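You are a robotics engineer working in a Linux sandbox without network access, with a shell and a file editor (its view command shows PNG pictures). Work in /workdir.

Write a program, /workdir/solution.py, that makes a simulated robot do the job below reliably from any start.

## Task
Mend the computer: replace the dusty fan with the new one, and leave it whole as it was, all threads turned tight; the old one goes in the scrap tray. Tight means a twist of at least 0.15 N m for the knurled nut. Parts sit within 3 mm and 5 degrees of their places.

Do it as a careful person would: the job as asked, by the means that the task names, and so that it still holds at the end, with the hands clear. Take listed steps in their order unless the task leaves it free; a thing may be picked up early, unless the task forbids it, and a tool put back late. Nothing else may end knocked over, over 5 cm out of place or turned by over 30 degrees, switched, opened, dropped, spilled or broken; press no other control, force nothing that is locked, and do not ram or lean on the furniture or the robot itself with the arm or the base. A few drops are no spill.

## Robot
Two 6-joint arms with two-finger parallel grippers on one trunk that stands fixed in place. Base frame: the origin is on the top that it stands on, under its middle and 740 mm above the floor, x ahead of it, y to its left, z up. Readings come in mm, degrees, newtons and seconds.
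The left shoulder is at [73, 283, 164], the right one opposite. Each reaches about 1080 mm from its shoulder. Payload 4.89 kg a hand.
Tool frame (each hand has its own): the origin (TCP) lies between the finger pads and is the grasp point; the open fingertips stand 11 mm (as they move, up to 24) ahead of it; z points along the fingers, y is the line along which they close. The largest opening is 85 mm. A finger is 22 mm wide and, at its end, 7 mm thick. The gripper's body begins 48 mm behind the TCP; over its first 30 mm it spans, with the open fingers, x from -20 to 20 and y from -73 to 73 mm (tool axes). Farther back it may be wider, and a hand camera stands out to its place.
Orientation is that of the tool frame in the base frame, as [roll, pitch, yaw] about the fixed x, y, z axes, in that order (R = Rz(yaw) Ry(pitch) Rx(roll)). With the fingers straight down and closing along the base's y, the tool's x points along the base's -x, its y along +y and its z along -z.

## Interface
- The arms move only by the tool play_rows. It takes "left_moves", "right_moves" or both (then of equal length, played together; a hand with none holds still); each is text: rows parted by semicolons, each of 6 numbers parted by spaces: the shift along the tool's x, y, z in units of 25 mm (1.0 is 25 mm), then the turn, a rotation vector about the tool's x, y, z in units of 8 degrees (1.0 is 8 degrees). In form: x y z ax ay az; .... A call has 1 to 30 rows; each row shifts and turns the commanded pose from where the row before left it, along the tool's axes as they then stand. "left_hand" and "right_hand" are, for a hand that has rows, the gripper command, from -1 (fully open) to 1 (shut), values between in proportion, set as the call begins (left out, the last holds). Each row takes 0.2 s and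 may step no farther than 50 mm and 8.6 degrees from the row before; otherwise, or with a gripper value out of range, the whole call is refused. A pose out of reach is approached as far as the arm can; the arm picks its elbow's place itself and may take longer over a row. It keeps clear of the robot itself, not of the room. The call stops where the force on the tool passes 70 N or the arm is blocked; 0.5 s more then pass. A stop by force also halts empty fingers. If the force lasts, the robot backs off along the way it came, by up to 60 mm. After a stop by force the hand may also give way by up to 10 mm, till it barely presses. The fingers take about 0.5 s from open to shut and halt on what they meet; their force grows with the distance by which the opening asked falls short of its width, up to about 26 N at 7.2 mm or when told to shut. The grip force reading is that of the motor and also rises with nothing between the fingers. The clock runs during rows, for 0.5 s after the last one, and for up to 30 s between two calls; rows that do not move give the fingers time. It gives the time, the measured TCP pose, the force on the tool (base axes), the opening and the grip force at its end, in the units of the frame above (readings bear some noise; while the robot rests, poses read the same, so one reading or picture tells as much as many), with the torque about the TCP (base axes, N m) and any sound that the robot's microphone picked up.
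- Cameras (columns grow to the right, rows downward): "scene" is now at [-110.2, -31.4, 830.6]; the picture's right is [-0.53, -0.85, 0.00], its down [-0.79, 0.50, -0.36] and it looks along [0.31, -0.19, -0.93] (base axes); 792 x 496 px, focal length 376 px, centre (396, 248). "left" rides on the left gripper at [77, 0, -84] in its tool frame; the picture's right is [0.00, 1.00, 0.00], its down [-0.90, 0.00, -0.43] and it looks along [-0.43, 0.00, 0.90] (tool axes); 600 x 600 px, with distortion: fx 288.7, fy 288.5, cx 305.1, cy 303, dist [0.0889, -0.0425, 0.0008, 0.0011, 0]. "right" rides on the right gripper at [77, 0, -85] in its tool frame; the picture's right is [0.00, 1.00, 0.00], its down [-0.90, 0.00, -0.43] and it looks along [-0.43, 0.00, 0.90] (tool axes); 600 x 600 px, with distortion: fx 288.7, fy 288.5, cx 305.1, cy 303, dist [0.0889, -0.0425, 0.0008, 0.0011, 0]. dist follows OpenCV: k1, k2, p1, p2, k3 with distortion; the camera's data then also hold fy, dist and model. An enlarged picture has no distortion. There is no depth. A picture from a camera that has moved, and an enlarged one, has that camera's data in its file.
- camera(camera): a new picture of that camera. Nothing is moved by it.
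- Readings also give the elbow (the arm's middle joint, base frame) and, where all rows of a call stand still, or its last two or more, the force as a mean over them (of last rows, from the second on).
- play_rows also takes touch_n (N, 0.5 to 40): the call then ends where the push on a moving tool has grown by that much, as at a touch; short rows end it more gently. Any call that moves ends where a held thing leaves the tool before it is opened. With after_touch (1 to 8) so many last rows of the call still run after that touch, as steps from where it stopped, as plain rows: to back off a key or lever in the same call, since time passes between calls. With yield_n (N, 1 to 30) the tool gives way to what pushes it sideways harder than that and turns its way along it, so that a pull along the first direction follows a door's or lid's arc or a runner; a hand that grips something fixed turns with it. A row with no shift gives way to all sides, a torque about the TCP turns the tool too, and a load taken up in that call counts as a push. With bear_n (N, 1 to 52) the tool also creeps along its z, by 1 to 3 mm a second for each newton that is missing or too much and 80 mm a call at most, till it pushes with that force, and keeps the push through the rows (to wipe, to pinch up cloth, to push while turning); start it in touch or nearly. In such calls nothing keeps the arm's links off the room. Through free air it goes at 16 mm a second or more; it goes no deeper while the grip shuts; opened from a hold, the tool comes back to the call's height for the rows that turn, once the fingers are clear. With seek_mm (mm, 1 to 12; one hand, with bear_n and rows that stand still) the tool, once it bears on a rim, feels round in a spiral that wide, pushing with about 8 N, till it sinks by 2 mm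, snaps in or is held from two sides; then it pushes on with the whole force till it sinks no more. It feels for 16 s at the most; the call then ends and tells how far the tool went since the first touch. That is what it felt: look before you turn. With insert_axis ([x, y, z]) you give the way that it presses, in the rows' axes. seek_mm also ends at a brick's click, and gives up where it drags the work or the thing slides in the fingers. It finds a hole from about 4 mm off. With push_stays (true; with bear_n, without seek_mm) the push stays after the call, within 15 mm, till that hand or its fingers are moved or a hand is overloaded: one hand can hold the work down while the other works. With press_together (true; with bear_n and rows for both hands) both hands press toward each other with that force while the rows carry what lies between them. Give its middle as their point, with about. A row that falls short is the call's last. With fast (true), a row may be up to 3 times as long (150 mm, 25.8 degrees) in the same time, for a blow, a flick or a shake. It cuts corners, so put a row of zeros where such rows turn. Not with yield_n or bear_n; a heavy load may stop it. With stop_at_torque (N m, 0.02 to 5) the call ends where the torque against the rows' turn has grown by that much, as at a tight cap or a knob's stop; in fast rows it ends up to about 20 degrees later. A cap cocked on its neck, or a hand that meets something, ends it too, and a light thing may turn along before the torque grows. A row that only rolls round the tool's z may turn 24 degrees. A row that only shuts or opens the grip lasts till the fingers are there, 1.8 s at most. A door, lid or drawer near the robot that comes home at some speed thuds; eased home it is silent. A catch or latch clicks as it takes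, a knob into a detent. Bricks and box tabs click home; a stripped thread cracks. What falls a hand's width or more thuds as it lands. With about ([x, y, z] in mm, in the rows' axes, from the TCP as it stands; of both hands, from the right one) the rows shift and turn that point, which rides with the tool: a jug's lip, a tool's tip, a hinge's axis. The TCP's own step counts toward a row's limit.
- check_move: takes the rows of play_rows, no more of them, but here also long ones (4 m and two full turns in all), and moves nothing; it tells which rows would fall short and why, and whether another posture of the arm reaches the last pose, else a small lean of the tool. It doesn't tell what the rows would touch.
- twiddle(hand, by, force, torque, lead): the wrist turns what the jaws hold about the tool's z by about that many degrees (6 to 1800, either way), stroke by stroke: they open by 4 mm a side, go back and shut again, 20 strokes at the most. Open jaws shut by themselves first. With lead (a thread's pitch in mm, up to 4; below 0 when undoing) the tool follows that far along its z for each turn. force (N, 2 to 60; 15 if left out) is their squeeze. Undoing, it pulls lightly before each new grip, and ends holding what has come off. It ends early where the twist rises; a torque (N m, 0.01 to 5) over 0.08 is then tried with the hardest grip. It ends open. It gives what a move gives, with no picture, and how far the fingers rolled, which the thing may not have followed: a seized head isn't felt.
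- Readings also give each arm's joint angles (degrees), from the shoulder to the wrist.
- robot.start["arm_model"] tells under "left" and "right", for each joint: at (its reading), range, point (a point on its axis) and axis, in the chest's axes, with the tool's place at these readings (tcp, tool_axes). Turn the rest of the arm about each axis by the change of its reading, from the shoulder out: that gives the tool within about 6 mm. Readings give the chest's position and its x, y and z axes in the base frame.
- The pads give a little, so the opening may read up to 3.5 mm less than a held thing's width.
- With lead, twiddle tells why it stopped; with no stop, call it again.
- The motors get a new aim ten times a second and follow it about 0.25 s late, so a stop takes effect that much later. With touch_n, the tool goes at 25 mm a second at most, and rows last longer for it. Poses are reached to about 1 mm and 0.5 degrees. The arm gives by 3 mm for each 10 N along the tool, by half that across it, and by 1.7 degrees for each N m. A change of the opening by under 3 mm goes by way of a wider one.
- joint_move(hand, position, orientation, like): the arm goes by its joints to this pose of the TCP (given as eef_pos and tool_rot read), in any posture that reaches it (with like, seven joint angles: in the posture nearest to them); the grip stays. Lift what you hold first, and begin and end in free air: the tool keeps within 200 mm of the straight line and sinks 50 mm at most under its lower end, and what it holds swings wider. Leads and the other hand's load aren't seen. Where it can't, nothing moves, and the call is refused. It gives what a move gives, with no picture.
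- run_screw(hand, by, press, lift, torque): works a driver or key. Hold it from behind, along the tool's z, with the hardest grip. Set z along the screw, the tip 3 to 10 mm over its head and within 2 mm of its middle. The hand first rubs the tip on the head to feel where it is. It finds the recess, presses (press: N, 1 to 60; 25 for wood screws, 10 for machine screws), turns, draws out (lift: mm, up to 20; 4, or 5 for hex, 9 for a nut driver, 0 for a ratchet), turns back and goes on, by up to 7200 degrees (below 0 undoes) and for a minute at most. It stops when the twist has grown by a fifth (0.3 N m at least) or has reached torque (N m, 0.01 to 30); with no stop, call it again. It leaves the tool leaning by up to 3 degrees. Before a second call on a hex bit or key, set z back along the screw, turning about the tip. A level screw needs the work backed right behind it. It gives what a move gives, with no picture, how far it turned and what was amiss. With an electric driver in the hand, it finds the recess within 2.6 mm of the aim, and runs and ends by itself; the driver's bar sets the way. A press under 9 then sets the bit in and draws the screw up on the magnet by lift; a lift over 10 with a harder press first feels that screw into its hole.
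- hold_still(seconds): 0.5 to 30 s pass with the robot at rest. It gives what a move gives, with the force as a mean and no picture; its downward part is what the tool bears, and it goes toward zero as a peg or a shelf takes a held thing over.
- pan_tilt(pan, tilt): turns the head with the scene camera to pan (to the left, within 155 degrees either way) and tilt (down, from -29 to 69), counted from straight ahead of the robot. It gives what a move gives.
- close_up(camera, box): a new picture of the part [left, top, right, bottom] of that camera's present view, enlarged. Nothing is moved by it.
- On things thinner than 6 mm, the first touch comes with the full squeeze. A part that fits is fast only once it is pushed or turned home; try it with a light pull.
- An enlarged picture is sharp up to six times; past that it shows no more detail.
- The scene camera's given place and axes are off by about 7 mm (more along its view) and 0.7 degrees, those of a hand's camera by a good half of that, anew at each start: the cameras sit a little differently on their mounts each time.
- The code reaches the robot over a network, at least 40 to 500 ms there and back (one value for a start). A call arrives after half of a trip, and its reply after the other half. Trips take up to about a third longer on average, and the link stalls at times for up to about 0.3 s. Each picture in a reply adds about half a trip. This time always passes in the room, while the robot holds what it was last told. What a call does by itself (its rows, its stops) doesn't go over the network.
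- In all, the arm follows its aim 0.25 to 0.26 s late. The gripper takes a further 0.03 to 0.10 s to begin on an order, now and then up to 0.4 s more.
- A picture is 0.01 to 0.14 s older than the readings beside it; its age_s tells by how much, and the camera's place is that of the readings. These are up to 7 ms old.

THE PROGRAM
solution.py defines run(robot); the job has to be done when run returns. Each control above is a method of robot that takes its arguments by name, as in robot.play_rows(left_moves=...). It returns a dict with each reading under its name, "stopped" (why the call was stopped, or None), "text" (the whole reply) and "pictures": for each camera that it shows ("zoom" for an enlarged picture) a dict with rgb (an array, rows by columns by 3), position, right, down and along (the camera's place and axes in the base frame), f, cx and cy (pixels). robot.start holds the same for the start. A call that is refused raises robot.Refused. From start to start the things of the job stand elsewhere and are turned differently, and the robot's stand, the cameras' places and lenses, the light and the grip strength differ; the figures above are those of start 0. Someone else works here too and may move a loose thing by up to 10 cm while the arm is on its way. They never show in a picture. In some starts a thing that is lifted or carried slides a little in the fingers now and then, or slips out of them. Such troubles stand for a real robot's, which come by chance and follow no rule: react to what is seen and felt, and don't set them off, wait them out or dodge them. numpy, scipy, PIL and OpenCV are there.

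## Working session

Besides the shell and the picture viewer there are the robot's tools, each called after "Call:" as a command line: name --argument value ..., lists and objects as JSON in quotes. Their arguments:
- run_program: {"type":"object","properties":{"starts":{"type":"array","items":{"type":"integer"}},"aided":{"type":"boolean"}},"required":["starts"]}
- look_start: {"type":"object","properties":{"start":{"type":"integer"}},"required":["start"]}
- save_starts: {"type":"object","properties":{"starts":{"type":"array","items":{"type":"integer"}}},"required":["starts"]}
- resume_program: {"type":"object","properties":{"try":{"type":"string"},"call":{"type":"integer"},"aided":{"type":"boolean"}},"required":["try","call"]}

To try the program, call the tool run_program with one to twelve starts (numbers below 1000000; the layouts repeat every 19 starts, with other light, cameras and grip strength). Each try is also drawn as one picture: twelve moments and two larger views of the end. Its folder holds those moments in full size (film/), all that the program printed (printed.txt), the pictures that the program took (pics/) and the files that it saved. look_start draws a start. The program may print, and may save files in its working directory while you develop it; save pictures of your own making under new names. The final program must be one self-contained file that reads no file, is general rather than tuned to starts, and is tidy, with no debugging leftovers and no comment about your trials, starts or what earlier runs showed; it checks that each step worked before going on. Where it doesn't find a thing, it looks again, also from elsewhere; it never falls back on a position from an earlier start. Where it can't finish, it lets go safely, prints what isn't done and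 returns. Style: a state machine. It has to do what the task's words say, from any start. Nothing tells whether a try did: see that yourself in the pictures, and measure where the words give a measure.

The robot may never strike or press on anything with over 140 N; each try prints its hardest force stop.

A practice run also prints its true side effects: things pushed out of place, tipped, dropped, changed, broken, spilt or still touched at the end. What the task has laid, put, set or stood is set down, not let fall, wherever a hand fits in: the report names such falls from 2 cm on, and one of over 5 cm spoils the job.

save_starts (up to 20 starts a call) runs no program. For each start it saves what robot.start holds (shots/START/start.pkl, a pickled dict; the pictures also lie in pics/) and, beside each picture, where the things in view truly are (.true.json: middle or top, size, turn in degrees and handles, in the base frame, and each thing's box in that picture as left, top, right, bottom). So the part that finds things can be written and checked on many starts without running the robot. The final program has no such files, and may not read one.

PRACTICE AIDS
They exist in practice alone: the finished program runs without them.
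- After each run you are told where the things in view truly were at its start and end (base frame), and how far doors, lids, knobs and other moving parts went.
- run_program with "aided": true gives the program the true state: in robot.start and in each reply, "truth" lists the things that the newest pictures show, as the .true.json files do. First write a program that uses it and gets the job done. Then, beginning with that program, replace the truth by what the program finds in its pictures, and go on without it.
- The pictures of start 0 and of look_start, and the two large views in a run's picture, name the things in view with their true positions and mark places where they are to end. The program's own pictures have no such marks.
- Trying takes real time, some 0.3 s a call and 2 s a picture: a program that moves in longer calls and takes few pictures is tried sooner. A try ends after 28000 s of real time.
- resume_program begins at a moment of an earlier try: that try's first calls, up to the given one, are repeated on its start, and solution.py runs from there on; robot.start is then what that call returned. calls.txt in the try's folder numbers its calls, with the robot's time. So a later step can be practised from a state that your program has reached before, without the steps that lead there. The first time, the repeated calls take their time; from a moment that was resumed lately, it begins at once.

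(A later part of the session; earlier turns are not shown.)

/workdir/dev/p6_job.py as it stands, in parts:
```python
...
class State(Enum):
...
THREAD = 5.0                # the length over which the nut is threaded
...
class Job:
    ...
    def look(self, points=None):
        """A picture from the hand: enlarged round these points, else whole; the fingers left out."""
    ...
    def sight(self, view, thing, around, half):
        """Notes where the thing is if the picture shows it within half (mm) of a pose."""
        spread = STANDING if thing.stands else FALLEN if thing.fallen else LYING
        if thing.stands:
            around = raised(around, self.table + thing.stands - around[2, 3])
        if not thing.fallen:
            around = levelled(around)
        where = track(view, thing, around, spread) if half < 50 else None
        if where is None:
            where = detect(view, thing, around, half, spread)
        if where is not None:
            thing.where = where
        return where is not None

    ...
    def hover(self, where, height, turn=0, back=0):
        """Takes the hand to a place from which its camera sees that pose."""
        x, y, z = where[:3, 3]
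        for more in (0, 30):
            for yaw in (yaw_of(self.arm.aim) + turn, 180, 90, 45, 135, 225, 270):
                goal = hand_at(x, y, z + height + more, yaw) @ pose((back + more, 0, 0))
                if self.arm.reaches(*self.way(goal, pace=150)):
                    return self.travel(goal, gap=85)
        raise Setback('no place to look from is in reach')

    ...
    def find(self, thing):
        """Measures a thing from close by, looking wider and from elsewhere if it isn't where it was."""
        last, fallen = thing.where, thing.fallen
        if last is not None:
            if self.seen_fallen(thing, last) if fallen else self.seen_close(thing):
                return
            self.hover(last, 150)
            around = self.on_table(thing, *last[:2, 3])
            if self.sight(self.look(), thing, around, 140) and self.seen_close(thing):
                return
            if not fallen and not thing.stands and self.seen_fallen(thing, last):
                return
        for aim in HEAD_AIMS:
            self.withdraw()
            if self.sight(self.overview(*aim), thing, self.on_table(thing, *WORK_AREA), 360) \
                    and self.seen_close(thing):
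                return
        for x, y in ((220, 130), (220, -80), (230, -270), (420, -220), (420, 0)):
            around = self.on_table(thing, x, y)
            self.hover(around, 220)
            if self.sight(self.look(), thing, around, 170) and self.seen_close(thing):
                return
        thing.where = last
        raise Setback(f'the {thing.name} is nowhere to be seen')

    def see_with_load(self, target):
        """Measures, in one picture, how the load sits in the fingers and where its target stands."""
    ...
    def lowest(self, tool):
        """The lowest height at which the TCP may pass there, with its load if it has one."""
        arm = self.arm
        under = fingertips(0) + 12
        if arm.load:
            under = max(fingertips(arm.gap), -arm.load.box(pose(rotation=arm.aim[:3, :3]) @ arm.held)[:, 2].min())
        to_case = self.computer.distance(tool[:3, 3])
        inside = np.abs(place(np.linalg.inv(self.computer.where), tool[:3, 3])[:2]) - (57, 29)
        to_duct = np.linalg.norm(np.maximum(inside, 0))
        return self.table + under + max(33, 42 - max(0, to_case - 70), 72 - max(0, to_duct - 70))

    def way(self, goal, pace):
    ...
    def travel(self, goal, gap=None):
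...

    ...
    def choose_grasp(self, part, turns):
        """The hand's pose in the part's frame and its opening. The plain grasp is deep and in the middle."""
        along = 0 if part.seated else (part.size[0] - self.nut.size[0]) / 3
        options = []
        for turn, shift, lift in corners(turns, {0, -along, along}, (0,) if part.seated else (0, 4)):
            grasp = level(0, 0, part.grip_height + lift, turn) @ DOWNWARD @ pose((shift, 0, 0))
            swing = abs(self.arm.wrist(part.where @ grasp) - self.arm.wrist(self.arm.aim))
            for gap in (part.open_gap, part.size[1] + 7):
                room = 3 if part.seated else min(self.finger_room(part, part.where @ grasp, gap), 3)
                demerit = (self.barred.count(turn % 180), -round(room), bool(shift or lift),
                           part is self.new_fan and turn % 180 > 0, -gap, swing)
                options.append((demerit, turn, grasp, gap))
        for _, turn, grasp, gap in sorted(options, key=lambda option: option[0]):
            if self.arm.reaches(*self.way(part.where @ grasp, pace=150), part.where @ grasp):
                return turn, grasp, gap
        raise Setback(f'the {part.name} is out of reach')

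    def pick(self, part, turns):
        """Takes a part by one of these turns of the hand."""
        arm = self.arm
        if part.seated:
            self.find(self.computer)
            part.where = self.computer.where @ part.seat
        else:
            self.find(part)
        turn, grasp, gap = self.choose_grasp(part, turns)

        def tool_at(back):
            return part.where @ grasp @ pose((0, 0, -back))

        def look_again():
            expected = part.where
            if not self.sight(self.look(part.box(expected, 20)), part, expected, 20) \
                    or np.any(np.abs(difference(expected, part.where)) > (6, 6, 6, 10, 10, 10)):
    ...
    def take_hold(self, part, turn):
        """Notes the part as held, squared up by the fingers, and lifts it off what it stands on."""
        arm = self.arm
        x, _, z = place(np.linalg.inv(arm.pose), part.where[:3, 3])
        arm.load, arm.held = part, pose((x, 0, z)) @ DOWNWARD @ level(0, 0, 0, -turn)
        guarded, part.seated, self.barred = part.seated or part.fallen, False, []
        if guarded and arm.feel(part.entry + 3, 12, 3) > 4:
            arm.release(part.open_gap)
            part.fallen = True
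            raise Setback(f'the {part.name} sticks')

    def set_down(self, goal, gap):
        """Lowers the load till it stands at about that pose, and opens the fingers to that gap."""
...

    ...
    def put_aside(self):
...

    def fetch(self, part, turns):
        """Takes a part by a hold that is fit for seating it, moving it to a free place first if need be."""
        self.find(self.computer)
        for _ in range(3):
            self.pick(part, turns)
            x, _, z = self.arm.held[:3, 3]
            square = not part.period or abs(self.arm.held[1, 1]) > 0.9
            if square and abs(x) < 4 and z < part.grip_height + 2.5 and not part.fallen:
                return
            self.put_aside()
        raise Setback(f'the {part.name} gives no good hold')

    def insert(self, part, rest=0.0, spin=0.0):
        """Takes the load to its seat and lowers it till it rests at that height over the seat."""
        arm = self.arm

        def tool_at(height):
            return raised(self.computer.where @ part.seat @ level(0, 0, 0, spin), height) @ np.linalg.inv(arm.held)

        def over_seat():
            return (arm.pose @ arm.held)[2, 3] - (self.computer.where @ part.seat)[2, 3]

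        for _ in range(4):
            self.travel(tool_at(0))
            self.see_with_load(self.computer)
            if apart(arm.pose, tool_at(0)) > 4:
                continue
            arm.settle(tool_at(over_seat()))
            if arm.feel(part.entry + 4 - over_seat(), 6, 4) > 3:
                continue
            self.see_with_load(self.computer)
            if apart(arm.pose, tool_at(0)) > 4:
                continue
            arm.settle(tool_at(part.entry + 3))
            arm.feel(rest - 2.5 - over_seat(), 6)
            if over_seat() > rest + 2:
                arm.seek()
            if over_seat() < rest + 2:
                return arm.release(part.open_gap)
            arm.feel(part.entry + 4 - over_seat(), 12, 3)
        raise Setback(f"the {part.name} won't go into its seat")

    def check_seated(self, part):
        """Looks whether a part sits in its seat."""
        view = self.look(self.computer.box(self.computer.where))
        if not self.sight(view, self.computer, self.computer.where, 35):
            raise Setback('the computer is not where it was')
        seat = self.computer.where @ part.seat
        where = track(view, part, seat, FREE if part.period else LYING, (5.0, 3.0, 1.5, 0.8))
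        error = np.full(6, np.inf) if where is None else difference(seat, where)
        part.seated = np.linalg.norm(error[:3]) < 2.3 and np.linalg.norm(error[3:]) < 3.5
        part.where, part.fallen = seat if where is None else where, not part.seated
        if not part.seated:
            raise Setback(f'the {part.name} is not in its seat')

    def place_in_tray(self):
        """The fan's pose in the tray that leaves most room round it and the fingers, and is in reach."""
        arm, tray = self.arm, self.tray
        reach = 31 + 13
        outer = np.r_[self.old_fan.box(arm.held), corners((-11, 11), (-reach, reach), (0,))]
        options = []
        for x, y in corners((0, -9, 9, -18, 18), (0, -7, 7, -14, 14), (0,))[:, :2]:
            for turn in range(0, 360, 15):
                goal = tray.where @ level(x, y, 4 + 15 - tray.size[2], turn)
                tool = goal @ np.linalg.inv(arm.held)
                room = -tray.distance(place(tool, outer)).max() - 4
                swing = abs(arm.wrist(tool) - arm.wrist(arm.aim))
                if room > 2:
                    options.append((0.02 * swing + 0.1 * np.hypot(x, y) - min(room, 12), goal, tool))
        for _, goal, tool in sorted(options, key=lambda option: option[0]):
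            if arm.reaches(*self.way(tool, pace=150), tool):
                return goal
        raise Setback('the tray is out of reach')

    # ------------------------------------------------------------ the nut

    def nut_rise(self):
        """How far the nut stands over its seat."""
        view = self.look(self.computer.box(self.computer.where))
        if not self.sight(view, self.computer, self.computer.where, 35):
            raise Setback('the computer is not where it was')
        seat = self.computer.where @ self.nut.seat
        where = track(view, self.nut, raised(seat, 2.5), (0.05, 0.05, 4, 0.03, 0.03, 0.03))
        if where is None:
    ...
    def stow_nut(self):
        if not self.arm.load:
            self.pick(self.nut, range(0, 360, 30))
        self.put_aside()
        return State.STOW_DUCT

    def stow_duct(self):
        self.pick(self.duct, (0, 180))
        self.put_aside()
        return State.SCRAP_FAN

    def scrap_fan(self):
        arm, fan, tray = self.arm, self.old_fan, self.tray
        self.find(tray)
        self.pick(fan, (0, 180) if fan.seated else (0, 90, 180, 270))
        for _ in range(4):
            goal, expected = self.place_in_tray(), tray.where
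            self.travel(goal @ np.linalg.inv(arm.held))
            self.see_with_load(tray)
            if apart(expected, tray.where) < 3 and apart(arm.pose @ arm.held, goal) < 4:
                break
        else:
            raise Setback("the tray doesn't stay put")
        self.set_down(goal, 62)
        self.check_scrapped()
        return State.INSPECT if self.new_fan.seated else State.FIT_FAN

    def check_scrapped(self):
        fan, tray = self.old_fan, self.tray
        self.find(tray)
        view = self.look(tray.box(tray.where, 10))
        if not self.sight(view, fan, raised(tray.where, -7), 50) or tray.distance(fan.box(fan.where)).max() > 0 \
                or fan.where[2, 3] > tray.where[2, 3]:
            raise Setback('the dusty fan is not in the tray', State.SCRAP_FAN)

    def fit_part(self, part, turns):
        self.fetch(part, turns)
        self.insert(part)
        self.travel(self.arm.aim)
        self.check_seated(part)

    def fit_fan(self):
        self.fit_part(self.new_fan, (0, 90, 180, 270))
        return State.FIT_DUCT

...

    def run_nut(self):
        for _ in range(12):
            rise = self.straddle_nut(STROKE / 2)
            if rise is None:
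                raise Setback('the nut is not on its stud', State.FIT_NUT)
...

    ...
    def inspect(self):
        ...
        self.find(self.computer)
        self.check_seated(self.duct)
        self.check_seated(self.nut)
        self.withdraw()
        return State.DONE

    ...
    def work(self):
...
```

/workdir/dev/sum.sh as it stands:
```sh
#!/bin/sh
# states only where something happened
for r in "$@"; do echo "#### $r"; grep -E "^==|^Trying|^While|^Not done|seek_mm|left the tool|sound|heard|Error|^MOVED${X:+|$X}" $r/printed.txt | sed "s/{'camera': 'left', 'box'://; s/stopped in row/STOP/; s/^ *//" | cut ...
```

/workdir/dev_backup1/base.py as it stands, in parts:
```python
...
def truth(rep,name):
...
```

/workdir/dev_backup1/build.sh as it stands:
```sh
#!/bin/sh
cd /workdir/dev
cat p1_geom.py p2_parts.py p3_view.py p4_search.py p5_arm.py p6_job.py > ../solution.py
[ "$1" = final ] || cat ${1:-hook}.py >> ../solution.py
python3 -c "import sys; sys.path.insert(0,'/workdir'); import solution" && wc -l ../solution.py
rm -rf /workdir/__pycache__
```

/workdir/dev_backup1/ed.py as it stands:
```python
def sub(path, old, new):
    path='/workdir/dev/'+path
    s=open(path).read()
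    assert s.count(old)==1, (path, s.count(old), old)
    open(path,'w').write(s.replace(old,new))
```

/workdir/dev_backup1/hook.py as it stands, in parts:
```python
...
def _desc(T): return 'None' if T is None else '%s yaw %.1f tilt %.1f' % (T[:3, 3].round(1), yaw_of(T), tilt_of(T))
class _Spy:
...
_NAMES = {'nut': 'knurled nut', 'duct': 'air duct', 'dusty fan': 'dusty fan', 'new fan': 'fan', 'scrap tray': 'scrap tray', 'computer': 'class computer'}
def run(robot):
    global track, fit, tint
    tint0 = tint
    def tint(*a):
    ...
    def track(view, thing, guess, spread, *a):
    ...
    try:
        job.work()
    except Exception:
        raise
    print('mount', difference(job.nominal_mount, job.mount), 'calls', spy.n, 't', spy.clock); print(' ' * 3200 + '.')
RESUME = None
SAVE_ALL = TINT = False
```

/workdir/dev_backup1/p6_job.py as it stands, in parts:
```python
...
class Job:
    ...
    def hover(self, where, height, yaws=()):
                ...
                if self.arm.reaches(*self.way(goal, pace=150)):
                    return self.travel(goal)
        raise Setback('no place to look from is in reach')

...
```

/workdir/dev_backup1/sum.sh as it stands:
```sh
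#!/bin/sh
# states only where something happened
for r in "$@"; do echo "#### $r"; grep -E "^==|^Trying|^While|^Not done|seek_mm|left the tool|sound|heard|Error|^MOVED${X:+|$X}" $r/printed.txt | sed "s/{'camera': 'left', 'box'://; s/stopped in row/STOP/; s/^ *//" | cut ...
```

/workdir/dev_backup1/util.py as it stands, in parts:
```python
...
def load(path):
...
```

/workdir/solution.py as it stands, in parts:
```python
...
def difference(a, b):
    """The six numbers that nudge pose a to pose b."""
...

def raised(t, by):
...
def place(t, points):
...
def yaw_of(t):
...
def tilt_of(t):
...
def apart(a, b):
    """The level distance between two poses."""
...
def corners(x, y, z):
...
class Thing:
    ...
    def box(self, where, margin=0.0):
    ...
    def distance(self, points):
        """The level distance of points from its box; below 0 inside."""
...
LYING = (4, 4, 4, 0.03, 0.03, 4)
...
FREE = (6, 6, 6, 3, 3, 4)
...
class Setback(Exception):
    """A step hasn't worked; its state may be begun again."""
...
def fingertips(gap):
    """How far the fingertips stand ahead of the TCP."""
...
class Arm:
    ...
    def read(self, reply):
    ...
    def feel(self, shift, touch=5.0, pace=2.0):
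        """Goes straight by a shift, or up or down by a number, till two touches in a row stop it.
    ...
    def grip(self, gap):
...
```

```bash
cd /workdir/dev; python3 - <<'E'
from ed import sub
sub('p6_job.py', "return self.travel(goal, gap=85)", "return self.travel(goal)")
s=open('p6_job.py').read()
old=s[s.index("        under = fingertips(0) + 12"):s.index("        to_case = ")]
sub('p6_job.py', old, '''        if arm.load:
            lows = np.r_[arm.load.box(arm.held), corners((-11, 11), (-arm.gap / 2 - 7, arm.gap / 2 + 7),
                                                         (fingertips(arm.gap),))]
        else:
            lows = corners((-11, 11), (-45, 45), (fingertips(0) + 12,))
        under = -(lows @ tool[2, :3]).min()
''')
sub('p6_job.py', '''        if part.seated:
            self.find(self.computer)
            part.where = self.computer.where @ part.seat
        else:
            self.find(part)
        turn, grasp''', '''        turn, grasp''')
sub('p6_job.py', '''        last, fallen = thing.where, thing.fallen
''', '''        if thing.seated:
            self.find(self.computer)
            thing.where = self.computer.where @ thing.seat
            return
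        last, fallen = thing.where, thing.fallen
''')
s=open('p6_job.py').read()
old=s[s.index("    def fetch(self"):s.index("    def insert(self")]
sub('p6_job.py', old, '''    def fit_part(self, part, turns, rest=0.0):
        """Brings a part to rest at that height over its seat. If it gives only a poor hold where it lies,
        it is moved to a free place first."""
        arm = self.arm
        self.find(self.computer)
        for _ in range(3):
            self.find(part)
            if self.in_seat(part, rest):
                return
            self.pick(part, turns)
            x, _, z = arm.held[:3, 3]
            if abs(x) < 4 and z < part.grip_height + 2.5 and (not part.period or abs(arm.held[1, 1]) > 0.9):
                return self.insert(part, rest)
            self.put_aside()
        raise Setback(f'the {part.name} gives no good hold')

''')
sub('p6_job.py', '''    def insert(self, part, rest=0.0, spin=0.0):
        """Takes the load to its seat and lowers it till it rests at that height over the seat."""
        arm = self.arm
''', '''    def insert(self, part, rest):
        """Takes the load to its seat and lowers it till it rests at that height over the seat."""
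        arm = self.arm
        spin = 0 if part.period else yaw_of(arm.aim @ arm.held) - yaw_of(self.computer.where)
''')
s=open('p6_job.py').read()
old=s[s.index("    def check_seated(self"):s.index("    def place_in_tray(self")]
sub('p6_job.py', old, '''    def in_seat(self, part, rest=0.0):
        seat = self.computer.where @ part.seat
        x, y, z, *turn = difference(seat, part.where)
        if not part.period:
            return np.hypot(x, y) < 2 and z < rest + 2 and tilt_of(part.where) < 6
        return np.linalg.norm((x, y, z)) < 2.3 and np.linalg.norm(turn) < 3.5

    def check_seated(self, part):
        """Looks whether a part sits in its seat."""
        part.seated = False
        self.find(self.computer)
        seat = self.computer.where @ part.seat
        where = track(self.look(part.box(seat, 20)), part, seat, FREE if part.period else LYING, (5.0, 3.0, 1.5, 0.8))
        part.where = seat if where is None else where
        part.seated = where is not None and self.in_seat(part)
        part.fallen = not part.seated
        if not part.seated:
            raise Setback(f'the {part.name} is not in its seat')

''')
sub('p6_job.py', '''        if where is None:
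            return None
        self.nut.where = where
''', '''        self.nut.where, self.nut.fallen = (seat, True) if where is None else (where, False)
        if where is None:
            return None
''')
sub('p6_job.py', '''            self.pick(self.nut, range(0, 360, 30))
''', '''            self.find(self.nut)
            self.pick(self.nut, range(0, 360, 30))
''')
sub('p6_job.py', '''        self.pick(self.duct, (0, 180))
''', '''        self.find(self.duct)
        self.pick(self.duct, (0, 180))
''')
s=open('p6_job.py').read()
old=s[s.index("    def scrap_fan(self"):s.index("    def run_nut(self")]
sub('p6_job.py', old, '''    def scrap_fan(self):
        arm, fan, tray = self.arm, self.old_fan, self.tray
        self.find(tray)
        self.find(fan)
        if not self.in_tray(fan):
            self.pick(fan, (0, 180) if fan.seated else (0, 90, 180, 270))
            for _ in range(4):
                goal, expected = self.place_in_tray(), tray.where
                self.travel(goal @ np.linalg.inv(arm.held))
                self.see_with_load(tray)
                if apart(expected, tray.where) < 3 and apart(arm.pose @ arm.held, goal) < 4:
                    break
            else:
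                raise Setback("the tray doesn't stay put")
            self.set_down(goal, 62)
            self.check_scrapped()
        return State.INSPECT if self.new_fan.seated else State.FIT_FAN

    def fit_fan(self):
        self.fit_part(self.new_fan, (0, 90, 180, 270))
        self.check_seated(self.new_fan)
        return State.FIT_DUCT

    def fit_duct(self):
        self.fit_part(self.duct, (0, 180))
        self.check_seated(self.duct)
        return State.FIT_NUT

    def fit_nut(self):
        self.fit_part(self.nut, range(0, 360, 30), rest=THREAD)
        return State.RUN_NUT

''')
sub('p6_job.py', '''    # ------------------------------------------------------------ the nut
''', '''    def in_tray(self, fan):
        return self.tray.distance(fan.box(fan.where)).max() < 0 and fan.where[2, 3] < self.tray.where[2, 3] - 4

    def check_scrapped(self):
        fan, tray = self.old_fan, self.tray
        self.find(tray)
        view = self.look(tray.box(tray.where, 10))
        if not self.sight(view, fan, raised(tray.where, -7), 50) or not self.in_tray(fan):
            raise Setback('the dusty fan is not in the tray', State.SCRAP_FAN)

    # ------------------------------------------------------------ the nut
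''')
sub('p6_job.py', '''        self.find(self.computer)
        self.check_seated(self.duct)
        self.check_seated(self.nut)
''', '''        self.check_seated(self.duct)
        self.check_seated(self.nut)
''')
sub('p6_job.py', '''                        self.travel(self.arm.aim)
                return
''', '''                        self.travel(self.arm.aim)
                    self.arm.grip(85)
                return
''')
sub('p6_job.py', '''arm.feel(part.entry + 3, 12, 3) > 4:''', '''arm.feel(part.entry + 3, 4 if part is self.nut else 12, 3) > 4:''')
# ---- hook: emulated drops
sub('hook.py', '''    try:
        job.work()
''', '''    if DROPS:
        rng = np.random.default_rng(int(abs(robot.start['pictures']['scene']['position'][0]) * 1000) + SEED)
        arm, follow0, left = job.arm, job.arm.follow, dict(DROPS)
        def follow(poses, gap=None, **o):
            if arm.load and left.get(arm.load.name) and gap is None and 'bear_n' not in o:
                for k, p in enumerate(poses):
                    near = job.computer.distance(p[:3, 3]) < 15
                    moving = np.linalg.norm(p[:3, 3] - ([arm.aim] + poses)[k][:3, 3]) > 4.5
                    if rng.random() < (HAZ[0] if near and moving else HAZ[1]):
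                        if k and not follow0(poses[:k], gap, **o): return False
                        left[arm.load.name] -= 1
                        print('DROP', arm.load.name, 'at', place(np.linalg.inv(job.computer.where), (arm.pose @ arm.held)[:3, 3]))
                        follow0((poses[k:k + 2] if not o else [arm.aim] * 2), arm.gap + 10)
                        follow0([arm.aim] * 3, 0)
                        return follow0(poses[k + 2:] or [arm.aim], gap, **o)
            return follow0(poses, gap, **o)
        arm.follow = follow
    df0 = detect_fallen
    def detect_fallen(view, thing, around, half, heights):
        t0 = time.process_time()
        pickle.dump(dict(picture=view.picture, tool=view.tool, camera=view.camera, clear=view.clear, where=around, truth=spy.truth, heights=heights), open('fallen_%03d_%s.pkl' % (spy.n, thing.name.replace(' ', '_')), 'wb'))
        w = df0(view, thing, around, half, heights); t = spy.truth.get(_NAMES.get(thing.name))
        print('FALLEN', thing.name, _desc(w), '| true', t and (t['centre'], t['yaw'], t['tilt']), t and place(np.linalg.inv(job.computer.where), t['centre']), '%.0fs' % (time.process_time() - t0))
        return w
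    try:
        job.work()
''')
sub('hook.py', "global track, fit, tint", "global track, fit, tint, detect_fallen")
sub('hook.py', "RESUME = None\n", "RESUME = None\nDROPS = {'nut': 2, 'duct': 2, 'dusty fan': 1, 'new fan': 1}; HAZ = (0.12, 0.015); SEED = 0\n")
E
sed -i 's/\^MOVED/^MOVED|^DROP|^FALLEN/' sum.sh; ./build.sh; python3 -m pyflakes ../solution.py 2>/dev/null | head
```

```text
1394 ../solution.py
```

Call:
run_program --starts '[100,101,102,103]' --aided true

```text
start 100: the program ran to its end; ended at 633 s after 653 calls; force stops 0; side effects: none; picture: runs/022_start100/film.png
truly, at the start (base frame, mm): fan middle [219.0, -97.0, 18.0], turned 5.0 degrees; air duct middle [146.0, 132.0, 46.0], turned -90.0 degrees; knurled nut middle [146.0, 100.0, 60.0], turned -90.0 degrees; dusty fan middle [146.0, 160.0, 43.0], turned -90.0 degrees; scrap tray top [151.0, -223.0, 4.0], turned -83.0 degrees; computer leaflet middle [506.0, 515.0, 133.0], turned -90.0 degrees; vice jaw middle [740.0, 199.0, 130.0], slid to -0.0 (shut 0.0, open 80.0); vice screw bar middle [740.0, 125.0, 106.0], turned to 0.0 degrees (shut 0.0, open 200.0)
truly, at the end (base frame, mm): fan middle [219.0, -97.0, 18.0], turned 5.0 degrees; air duct middle [396.0, -3.0, 7.0], turned -92.0 degrees; knurled nut middle [376.0, 114.0, 7.0], turned 136.0 degrees; dusty fan middle [146.0, 156.0, 48.0], turned -91.0 degrees; scrap tray top [151.0, -223.0, 4.0], turned -83.0 degrees; computer leaflet middle [506.0, 515.0, 133.0], turned -90.0 degrees; red patch lead middle [270.0, 530.0, 2.0]
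truly, parts that move: vice jaw slides from 0 (shut) to 80 (open) mm: -0 at the start, -0 to -0 on the way, -0 at the end; vice screw bar turns from 0 (shut) to 200 (open) degrees: 0 at the start, 0 to 0 on the way, 0 at the end
                                                                                                                                                                                                                                                                                                                                                                                                                                                                                                                                                                                                                                                                                                                                                                                                                                                                                                                                                                                                                                                                                                                                                                                                                                                                                                                                                                                                                                                                                                                                                                                                                                                                                                                                                                                                                                                                                                                                                                                                                                                                                                                                                                                                                                                          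                                                                                                                                                                                                                                                                                                                                        .

start 101: the program ran to its end; ended at 1204 s after 617 calls; force stops 0; side effects: none; picture: runs/022_start101/film.png
truly, at the start (base frame, mm): fan middle [171.0, -65.0, 18.0], turned 149.0 degrees; air duct middle [196.0, 82.0, 46.0], turned -90.0 degrees; knurled nut middle [196.0, 50.0, 60.0], turned -90.0 degrees; dusty fan middle [196.0, 110.0, 43.0], turned -90.0 degrees; vice jaw middle [790.0, 149.0, 130.0], slid to -0.0 (shut 0.0, open 80.0); vice screw bar middle [790.0, 75.0, 106.0], turned to 0.0 degrees (shut 0.0, open 200.0); computer leaflet middle [544.0, 474.0, 133.0], turned -90.0 degrees
truly, at the end (base frame, mm): fan middle [189.0, -69.0, 18.0], turned -168.0 degrees; air duct middle [440.0, -35.0, 7.0], turned -91.0 degrees; knurled nut middle [418.0, 80.0, 7.0], turned 93.0 degrees; dusty fan middle [194.0, -287.0, 12.0], turned -159.0 degrees; scrap tray top [190.0, -287.0, 4.0], turned -100.0 degrees; computer leaflet middle [544.0, 474.0, 133.0], turned -90.0 degrees; red patch lead middle [320.0, 480.0, 2.0]; yellow patch lead middle [320.0, 544.0, 2.0]; black patch lead middle [320.0, 608.0, 2.0]
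truly, parts that move: vice jaw slides from 0 (shut) to 80 (open) mm: -0 at the start, -0 to -0 on the way, -0 at the end; vice screw bar turns from 0 (shut) to 200 (open) degrees: 0 at the start, 0 to 0 on the way, 0 at the end
                                                                                                                                                                                                                                                                                                                                                                                                                                                                                                                                                                                                                                                                                                                                                                                                                                                                                                                                                                                                                                                                                                                                                                                                                                                                                                                                                                                                                                                                                                                                                                                                                                                                                                                                                                                                                                                                                                                                                                                                                                                                                                                                                                                                                                                          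                                                                                                                                                                                                                                                                                                                                        .

start 102: the program ran to its end; ended at 744 s after 515 calls; force stops 0; side effects: none; picture: runs/022_start102/film.png
truly, at the start (base frame, mm): fan middle [240.0, -27.0, 18.0], turned -9.0 degrees; air duct middle [196.0, 132.0, 46.0], turned -90.0 degrees; knurled nut middle [196.0, 100.0, 60.0], turned -90.0 degrees; dusty fan middle [196.0, 160.0, 43.0], turned -90.0 degrees; scrap tray top [194.0, -225.0, 4.0], turned -91.0 degrees; computer leaflet middle [556.0, 515.0, 133.0], turned -90.0 degrees; vice screw bar middle [790.0, 125.0, 106.0], turned to 0.0 degrees (shut 0.0, open 200.0); vice jaw middle [790.0, 199.0, 130.0], slid to -0.0 (shut 0.0, open 80.0); red patch lead middle [320.0, 530.0, 2.0]
truly, at the end (base frame, mm): fan middle [194.0, 162.0, 43.0], turned -92.0 degrees; air duct middle [193.0, 134.0, 46.0], turned -92.0 degrees; knurled nut middle [192.0, 102.0, 60.0], turned 91.0 degrees; dusty fan middle [196.0, -226.0, 12.0], turned 179.0 degrees; scrap tray top [194.0, -225.0, 4.0], turned -91.0 degrees; computer leaflet middle [556.0, 515.0, 133.0], turned -90.0 degrees; red patch lead middle [320.0, 530.0, 2.0]; yellow patch lead middle [320.0, 594.0, 2.0]
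truly, parts that move: vice screw bar turns from 0 (shut) to 200 (open) degrees: 0 at the start, 0 to 0 on the way, 0 at the end; vice jaw slides from 0 (shut) to 80 (open) mm: -0 at the start, -0 to -0 on the way, -0 at the end
                                                                                                                                                                                                                                                                                                                                                                                                                                                                                                                                                                                                                                                                                                                                                                                                                                                                                                                                                                                                                                                                                                                                                                                                                                                                                                                                                                                                                                                                                                                                                                                                                                                                                                                                                                                                                                                                                                                                                                                                                                                                                                                                                                                                                                                          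                                                                                                                                                                                                                                                                                                                                        .

start 103: the program ran to its end; ended at 386 s after 235 calls; force stops 0; side effects: none; picture: runs/022_start103/film.png
truly, at the start (base frame, mm): fan middle [244.0, -111.0, 18.0], turned 135.0 degrees; air duct middle [196.0, 132.0, 46.0], turned -90.0 degrees; knurled nut middle [196.0, 100.0, 60.0], turned -90.0 degrees; dusty fan middle [196.0, 160.0, 43.0], turned -90.0 degrees; scrap tray top [193.0, -222.0, 4.0], turned -90.0 degrees; computer leaflet middle [547.0, 530.0, 133.0], turned -90.0 degrees; vice jaw middle [790.0, 200.0, 130.0], slid to -0.0 (shut 0.0, open 80.0); red patch lead middle [320.0, 530.0, 2.0]; vice screw bar middle [790.0, 125.0, 106.0], turned to 0.0 degrees (shut 0.0, open 200.0); yellow patch lead middle [320.0, 594.0, 2.0]
truly, at the end (base frame, mm): fan middle [244.0, -111.0, 18.0], turned 135.0 degrees; air duct middle [261.0, 100.0, 35.0], turned -90.0 degrees; knurled nut middle [427.0, 134.0, 7.0], turned 150.0 degrees; dusty fan middle [194.0, 161.0, 43.0], turned -91.0 degrees; scrap tray top [193.0, -222.0, 4.0], turned -90.0 degrees; computer leaflet middle [547.0, 530.0, 133.0], turned -90.0 degrees; red patch lead middle [320.0, 530.0, 2.0]; yellow patch lead middle [320.0, 594.0, 2.0]
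truly, parts that move: vice jaw slides from 0 (shut) to 80 (open) mm: -0 at the start, -0 to -0 on the way, -0 at the end; vice screw bar turns from 0 (shut) to 200 (open) degrees: 0 at the start, 0 to 0 on the way, 0 at the end
                                                                                                                                                                                                                                                                                                                                                                                                                                                                                                                                                                                                                                                                                                                                                                                                                                                                                                                                                                                                                                                                                                                                                                                                                                                                                                                                                                                                                                                                                                                                                                                                                                                                                                                                                                                                                                                                                                                                                                                                                                                                                                                                                                                                                                                          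                                                                                                                                                                                                                                                                                                                                        .
```

```bash
cd /workdir; W=190 dev/sum.sh runs/022_start*
```

```text
#### runs/022_start100
STOW_NUT: DROP nut at [31.9 13.8 31.3]
STOW_NUT: Trying to put the nut aside: the nut has slipped out of the fingers.
STOW_NUT: FALLEN nut [159.2 101.6  67.2] yaw -0.2 tilt 0.7 | true ([159.0, 102.0, 60.0], 142.0, 0) [31.8 14.6  6.6] 3s
STOW_NUT: DROP nut at [32.1 15.  31.7]
STOW_NUT: Trying to put the nut aside: the nut has slipped out of the fingers.
STOW_NUT: FALLEN nut [163.7 101.4  65.9] yaw -0.3 tilt 2.5 | true ([163.0, 101.0, 60.0], 137.0, 0) [32.7 18.6  6.6] 3s
STOW_DUCT: DROP duct at [13.  25.  32.8]
STOW_DUCT: Trying to put the duct aside: the duct has slipped out of the fingers.
STOW_DUCT: FALLEN duct [183.6 128.   52.8] yaw -100.7 tilt 30.5 | true ([180.0, 129.0, 46.0], -101.0, 29) [ 5.  35.4 -7.4] 14s
STOW_DUCT: DROP duct at [ 4.2 38.5 20.9]
STOW_DUCT: Trying to put the duct aside: the duct has slipped out of the fingers.
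STOW_DUCT: FALLEN duct [185.8 128.3  51.7] yaw -101.9 tilt 27.8 | true ([183.0, 129.0, 45.0], -102.0, 26) [ 4.9 38.4 -8.4] 15s
SCRAP_FAN: DROP dusty fan at [ 2.6  1.2 30.9]
SCRAP_FAN: Trying to put the dusty fan in the scrap tray: the dusty fan has slipped out of the fingers.
SCRAP_FAN: FALLEN dusty fan [146.3 158.2  55.5] yaw -1.4 tilt 14.0 | true ([146.0, 156.0, 48.0], -91.0, 14) [-21.5   0.8  -5.2] 15s
SCRAP_FAN: Trying to put the dusty fan in the scrap tray: the dusty fan is out of reach.
SCRAP_FAN: FALLEN dusty fan [146.6 158.   55.6] yaw -1.4 tilt 13.9 | true ([146.0, 156.0, 48.0], -91.0, 14) [-21.5   0.8  -5.2] 15s
SCRAP_FAN: Trying to put the dusty fan in the scrap tray: the dusty fan is out of reach.
SCRAP_FAN: FALLEN dusty fan [146.6 158.   55.7] yaw -1.4 tilt 13.8 | true ([146.0, 156.0, 48.0], -91.0, 14) [-21.5   0.8  -5.2] 15s
SCRAP_FAN: Trying to put the dusty fan in the scrap tray: the fingers find no room beside the dusty fan.
SCRAP_FAN: FALLEN dusty fan [146.4 157.8  55.9] yaw -1.4 tilt 14.4 | true ([146.0, 156.0, 48.0], -91.0, 14) [-21.5   0.8  -5.2] 14s
SCRAP_FAN: Trying to put the dusty fan in the scrap tray: the dusty fan is out of reach.
SCRAP_FAN: FALLEN dusty fan [146.7 158.   55.8] yaw -1.6 tilt 14.3 | true ([146.0, 156.0, 48.0], -91.0, 14) [-21.5   0.8  -5.2] 15s
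SCRAP_FAN: Trying to put the dusty fan in the scrap tray: the dusty fan is out of reach.
SCRAP_FAN: FALLEN dusty fan [146.6 158.1  56.1] yaw -1.6 tilt 14.5 | true ([146.0, 156.0, 48.0], -91.0, 14) [-21.5   0.8  -5.2] 14s
SCRAP_FAN: Trying to put the dusty fan in the scrap tray: the dusty fan is out of reach.
SCRAP_FAN: FALLEN dusty fan [146.6 158.2  56.2] yaw -1.5 tilt 14.5 | true ([146.0, 156.0, 48.0], -91.0, 14) [-21.5   0.8  -5.2] 12s
SCRAP_FAN: Trying to put the dusty fan in the scrap tray: the dusty fan is out of reach.
SCRAP_FAN: Not done: put the dusty fan in the scrap tray; fit the new fan; fit the duct; set the nut on its stud; run the nut down; tighten the nut; look the work over.
#### runs/022_start101
STOW_NUT: DROP nut at [31.5  0.3 33. ]
STOW_NUT: Trying to put the nut aside: the nut has slipped out of the fingers.
STOW_NUT: FALLEN nut [238.7  57.4  67.4] yaw 3.3 tilt 27.5 | true ([240.0, 66.0, 28.0], 93.0, 0) [ 16.7  45.7 -25.2] 4s
STOW_NUT: Trying to put the nut aside: the nut has moved.
STOW_NUT: FALLEN nut [200.8 103.5  78.4] yaw 0.5 tilt 20.2 | true ([240.0, 66.0, 28.0], 93.0, 0) [ 16.7  45.7 -25.2] 4s
STOW_NUT: Trying to put the nut aside: the nut has moved.
STOW_NUT: FALLEN nut [236.3  63.   56. ] yaw 1.9 tilt 13.4 | true ([240.0, 66.0, 28.0], 93.0, 0) [ 16.7  45.7 -25.2] 4s
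STOW_NUT: Trying to put the nut aside: the nut has moved.
STOW_NUT: FALLEN nut [193.  117.   32.9] yaw 2.3 tilt 20.3 | true ([240.0, 66.0, 28.0], 93.0, 0) [ 16.7  45.7 -25.2] 5s
STOW_NUT: Trying to put the nut aside: something is in the way over the nut.
STOW_NUT: FALLEN nut [197.7 111.   32.7] yaw 1.6 tilt 24.7 | true ([240.0, 66.0, 28.0], 93.0, 0) [ 16.7  45.7 -25.2] 4s
STOW_NUT: Trying to put the nut aside: something is in the way over the nut.
STOW_NUT: FALLEN nut [194.5 111.7  34.2] yaw -1.2 tilt 31.6 | true ([240.0, 66.0, 28.0], 93.0, 0) [ 16.7  45.7 -25.2] 4s
STOW_NUT: FALLEN nut [240.3  65.9  35.4] yaw 0.2 tilt 0.8 | true ([240.0, 66.0, 28.0], 93.0, 0) [ 16.7  45.7 -25.2] 4s
STOW_DUCT: DROP duct at [-0.2 -0.5 32. ]
STOW_DUCT: Trying to put the duct aside: the duct has slipped out of the fingers.
STOW_DUCT: FALLEN duct [198.2  81.8  66.4] yaw -90.3 tilt 2.1 | true ([199.0, 82.0, 59.0], -90.0, 2) [1.1 4.2 5.8] 13s
SCRAP_FAN: DROP dusty fan at [-26.6   0.4  34.7]
SCRAP_FAN: Trying to put the dusty fan in the scrap tray: the dusty fan has slipped out of the fingers.
SCRAP_FAN: FALLEN dusty fan [194.8 108.3  59. ] yaw -0.4 tilt 1.4 | true ([195.0, 108.0, 52.0], -91.0, 0) [-24.8  -0.3  -1.3] 15s
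FIT_FAN: DROP new fan at [ 99.4 -16.   34.4]
FIT_FAN: Trying to fit the new fan: the new fan has slipped out of the fingers.
FIT_FAN: FALLEN new fan None | true ([189.0, -69.0, 18.0], -168.0, 180) [151.8  -3.7 -34.9] 16s
FIT_FAN: FALLEN new fan None | true ([189.0, -69.0, 18.0], -168.0, 180) [151.8  -3.7 -34.9] 15s
FIT_FAN: Trying to fit the new fan: the new fan is nowhere to be seen.
FIT_FAN: FALLEN new fan None | true ([189.0, -69.0, 18.0], -168.0, 180) [152.4  -3.9 -35. ] 15s
FIT_FAN: FALLEN new fan None | true ([189.0, -69.0, 18.0], -168.0, 180) [152.4  -3.9 -35. ] 14s
FIT_FAN: FALLEN new fan None | true ([189.0, -69.0, 18.0], -168.0, 180) [152.4  -3.9 -35. ] 11s
FIT_FAN: Trying to fit the new fan: the new fan is nowhere to be seen.
FIT_FAN: FALLEN new fan None | true ([189.0, -69.0, 18.0], -168.0, 180) [152.2  -3.9 -34.9] 15s
FIT_FAN: FALLEN new fan None | true ([189.0, -69.0, 18.0], -168.0, 180) [152.2  -3.9 -34.9] 13s
FIT_FAN: Trying to fit the new fan: the new fan is nowhere to be seen.
FIT_FAN: FALLEN new fan None | true ([189.0, -69.0, 18.0], -168.0, 180) [152.3  -4.1 -35.3] 12s
FIT_FAN: FALLEN new fan None | true ([189.0, -69.0, 18.0], -168.0, 180) [152.3  -4.1 -35.3] 13s
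FIT_FAN: FALLEN new fan None | true ([189.0, -69.0, 18.0], -168.0, 180) [152.3  -4.1 -35.3] 15s
FIT_FAN: Trying to fit the new fan: the new fan is nowhere to be seen.
FIT_FAN: FALLEN new fan None | true ([189.0, -69.0, 18.0], -168.0, 180) [152.5  -3.9 -35. ] 17s
FIT_FAN: FALLEN new fan None | true ([189.0, -69.0, 18.0], -168.0, 180) [152.5  -3.9 -35. ] 16s
FIT_FAN: Trying to fit the new fan: the new fan is nowhere to be seen.
FIT_FAN: FALLEN new fan None | true ([189.0, -69.0, 18.0], -168.0, 180) [152.4  -4.  -34.9] 20s
FIT_FAN: FALLEN new fan None | true ([189.0, -69.0, 18.0], -168.0, 180) [152.4  -4.  -34.9] 15s
FIT_FAN: FALLEN new fan None | true ([189.0, -69.0, 18.0], -168.0, 180) [152.4  -4.  -34.9] 16s
FIT_FAN: Trying to fit the new fan: the new fan is nowhere to be seen.
FIT_FAN: FALLEN new fan None | true ([189.0, -69.0, 18.0], -168.0, 180) [152.4  -3.8 -34.8] 15s
FIT_FAN: FALLEN new fan None | true ([189.0, -69.0, 18.0], -168.0, 180) [152.4  -3.8 -34.8] 14s
FIT_FAN: Trying to fit the new fan: the new fan is nowhere to be seen.
FIT_FAN: Not done: fit the new fan; fit the duct; set the nut on its stud; run the nut down; tighten the nut; look the work over.
#### runs/022_start102
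STOW_NUT: DROP nut at [32.2  0.2 32.7]
STOW_NUT: Trying to put the nut aside: the nut has slipped out of the fingers.
STOW_NUT: FALLEN nut [248.  104.5  58.8] yaw 0.7 tilt 18.6 | true ([251.0, 109.0, 28.0], 121.0, 0) [ 23.4  56.6 -25.9] 4s
STOW_NUT: FALLEN nut [250.8 109.8  41.7] yaw 1.9 tilt 9.2 | true ([251.0, 109.0, 28.0], 121.0, 0) [ 23.4  56.6 -25.9] 4s
STOW_NUT: DROP nut at [23.3 54.6 -1.8]
STOW_NUT: Trying to put the nut aside: the nut has slipped out of the fingers.
STOW_NUT: FALLEN nut [253.2 109.   47.5] yaw 0.2 tilt 20.6 | true ([251.0, 109.0, 28.0], 118.0, 0) [ 23.4  56.6 -25.9] 4s
STOW_NUT: Trying to put the nut aside: the nut has moved.
STOW_NUT: FALLEN nut [194.5 163.2  40.1] yaw 1.6 tilt 20.3 | true ([251.0, 109.0, 28.0], 118.0, 0) [ 23.4  56.6 -25.9] 3s
STOW_NUT: Trying to put the nut aside: something is in the way over the nut.
STOW_NUT: FALLEN nut [196.7 162.2  35.5] yaw -2.9 tilt 41.0 | true ([251.0, 109.0, 28.0], 118.0, 0) [ 23.4  56.6 -25.9] 4s
STOW_NUT: FALLEN nut [250.3 112.1  50.9] yaw -0.9 tilt 12.9 | true ([251.0, 109.0, 28.0], 118.0, 0) [ 23.4  56.6 -25.9] 5s
STOW_DUCT: DROP duct at [13.6 26.5 32.9]
STOW_DUCT: Trying to put the duct aside: the duct has slipped out of the fingers.
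STOW_DUCT: FALLEN duct [235.9 117.8  52.6] yaw -96.7 tilt 31.3 | true ([232.0, 118.0, 45.0], -97.0, 30) [14.6 37.4 -8.8] 14s
STOW_DUCT: DROP duct at [15.  41.8 21.8]
STOW_DUCT: Trying to put the duct aside: the duct has slipped out of the fingers.
STOW_DUCT: FALLEN duct [235.9 116.8  52.8] yaw -96.3 tilt 31.0 | true ([233.0, 117.0, 45.0], -96.0, 29) [15.6 38.4 -8.8] 16s
SCRAP_FAN: DROP dusty fan at [ 2.   0.4 33.3]
SCRAP_FAN: Trying to put the dusty fan in the scrap tray: the dusty fan has slipped out of the fingers.
SCRAP_FAN: FALLEN dusty fan [195.  153.8  56.6] yaw -0.9 tilt 15.4 | true ([195.0, 152.0, 49.0], -91.0, 15) [-18.7   0.1  -4.7] 15s
FIT_FAN: DROP new fan at [136.2   9.   23.9]
FIT_FAN: Trying to fit the new fan: the new fan has slipped out of the fingers.
FIT_FAN: FALLEN new fan [202.2  -1.7  25.2] yaw -21.2 tilt 0.8 | true ([202.0, -1.0, 18.0], 69.0, 0) [134.4   9.1 -35.7] 18s
#### runs/022_start103
STOW_DUCT: DROP duct at [30.1 67.2 32. ]
STOW_DUCT: Trying to put the duct aside: the duct has slipped out of the fingers.
STOW_DUCT: FALLEN duct [261.8  99.5  41.9] yaw -89.4 tilt 6.4 | true ([262.0, 100.0, 35.0], -90.0, 6) [ 32.3  68.2 -18.5] 13s
STOW_DUCT: Trying to put the duct aside: the fingers find no room beside the duct.
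STOW_DUCT: FALLEN duct [261.7  99.6  42.2] yaw -89.4 tilt 6.1 | true ([262.0, 100.0, 35.0], -90.0, 6) [ 32.3  68.2 -18.5] 15s
STOW_DUCT: Trying to put the duct aside: the fingers find no room beside the duct.
STOW_DUCT: FALLEN duct [261.4  99.7  42.5] yaw -89.4 tilt 6.3 | true ([262.0, 100.0, 35.0], -90.0, 6) [ 32.3  68.2 -18.5] 16s
STOW_DUCT: Trying to put the duct aside: the fingers find no room beside the duct.
STOW_DUCT: FALLEN duct [261.2  99.6  42.1] yaw -89.4 tilt 6.2 | true ([262.0, 100.0, 35.0], -90.0, 6) [ 32.3  68.2 -18.5] 15s
STOW_DUCT: Trying to put the duct aside: the fingers find no room beside the duct.
STOW_DUCT: FALLEN duct [261.   99.5  41.9] yaw -89.5 tilt 6.3 | true ([261.0, 100.0, 35.0], -90.0, 6) [ 32.3  67.2 -18.5] 16s
STOW_DUCT: Trying to put the duct aside: the fingers find no room beside the duct.
STOW_DUCT: FALLEN duct [260.8  99.8  42.1] yaw -89.5 tilt 6.4 | true ([261.0, 100.0, 35.0], -90.0, 6) [ 32.3  67.2 -18.5] 15s
STOW_DUCT: Trying to put the duct aside: the fingers find no room beside the duct.
STOW_DUCT: FALLEN duct [260.9  99.6  42.2] yaw -89.5 tilt 6.2 | true ([261.0, 100.0, 35.0], -90.0, 6) [ 32.3  67.2 -18.5] 15s
STOW_DUCT: Trying to put the duct aside: the fingers find no room beside the duct.
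STOW_DUCT: Not done: put the duct aside; put the dusty fan in the scrap tray; fit the new fan; fit the duct; set the nut on its stud; run the nut down; tighten the nut; look the work over.
```

```bash
cd /workdir/dev; python3 - <<'E'
from ed import sub
sub('hook.py', '''    if DROPS:
''', '''    follow1, since = job.arm.follow, [0]
    def follow_logged(poses, gap=None, **o):
        part = job.arm.load
        if not part: since[0] = spy.clock
        try:
            return follow1(poses, gap, **o)
        except Setback as e:
            if 'slipped' in e.args[0]:
                print('SLIP', part.name, 'top at', place(np.linalg.inv(job.computer.where), part.where[:3, 3]), 'held %.1f s' % (spy.clock - since[0]), o)
            raise
    job.arm.follow = follow_logged
    if DROPS:
''')
sub('hook.py', "DROPS = {'nut'", "DROPS = None and {'nut'")
sub('hook.py', "print(' ' * 3200 + '.')", "print(' ' * 3200, end='')")
E
sed -i 's/\^MOVED/^MOVED|^SLIP/' sum.sh; ./build.sh
```

```text
1405 ../solution.py
```

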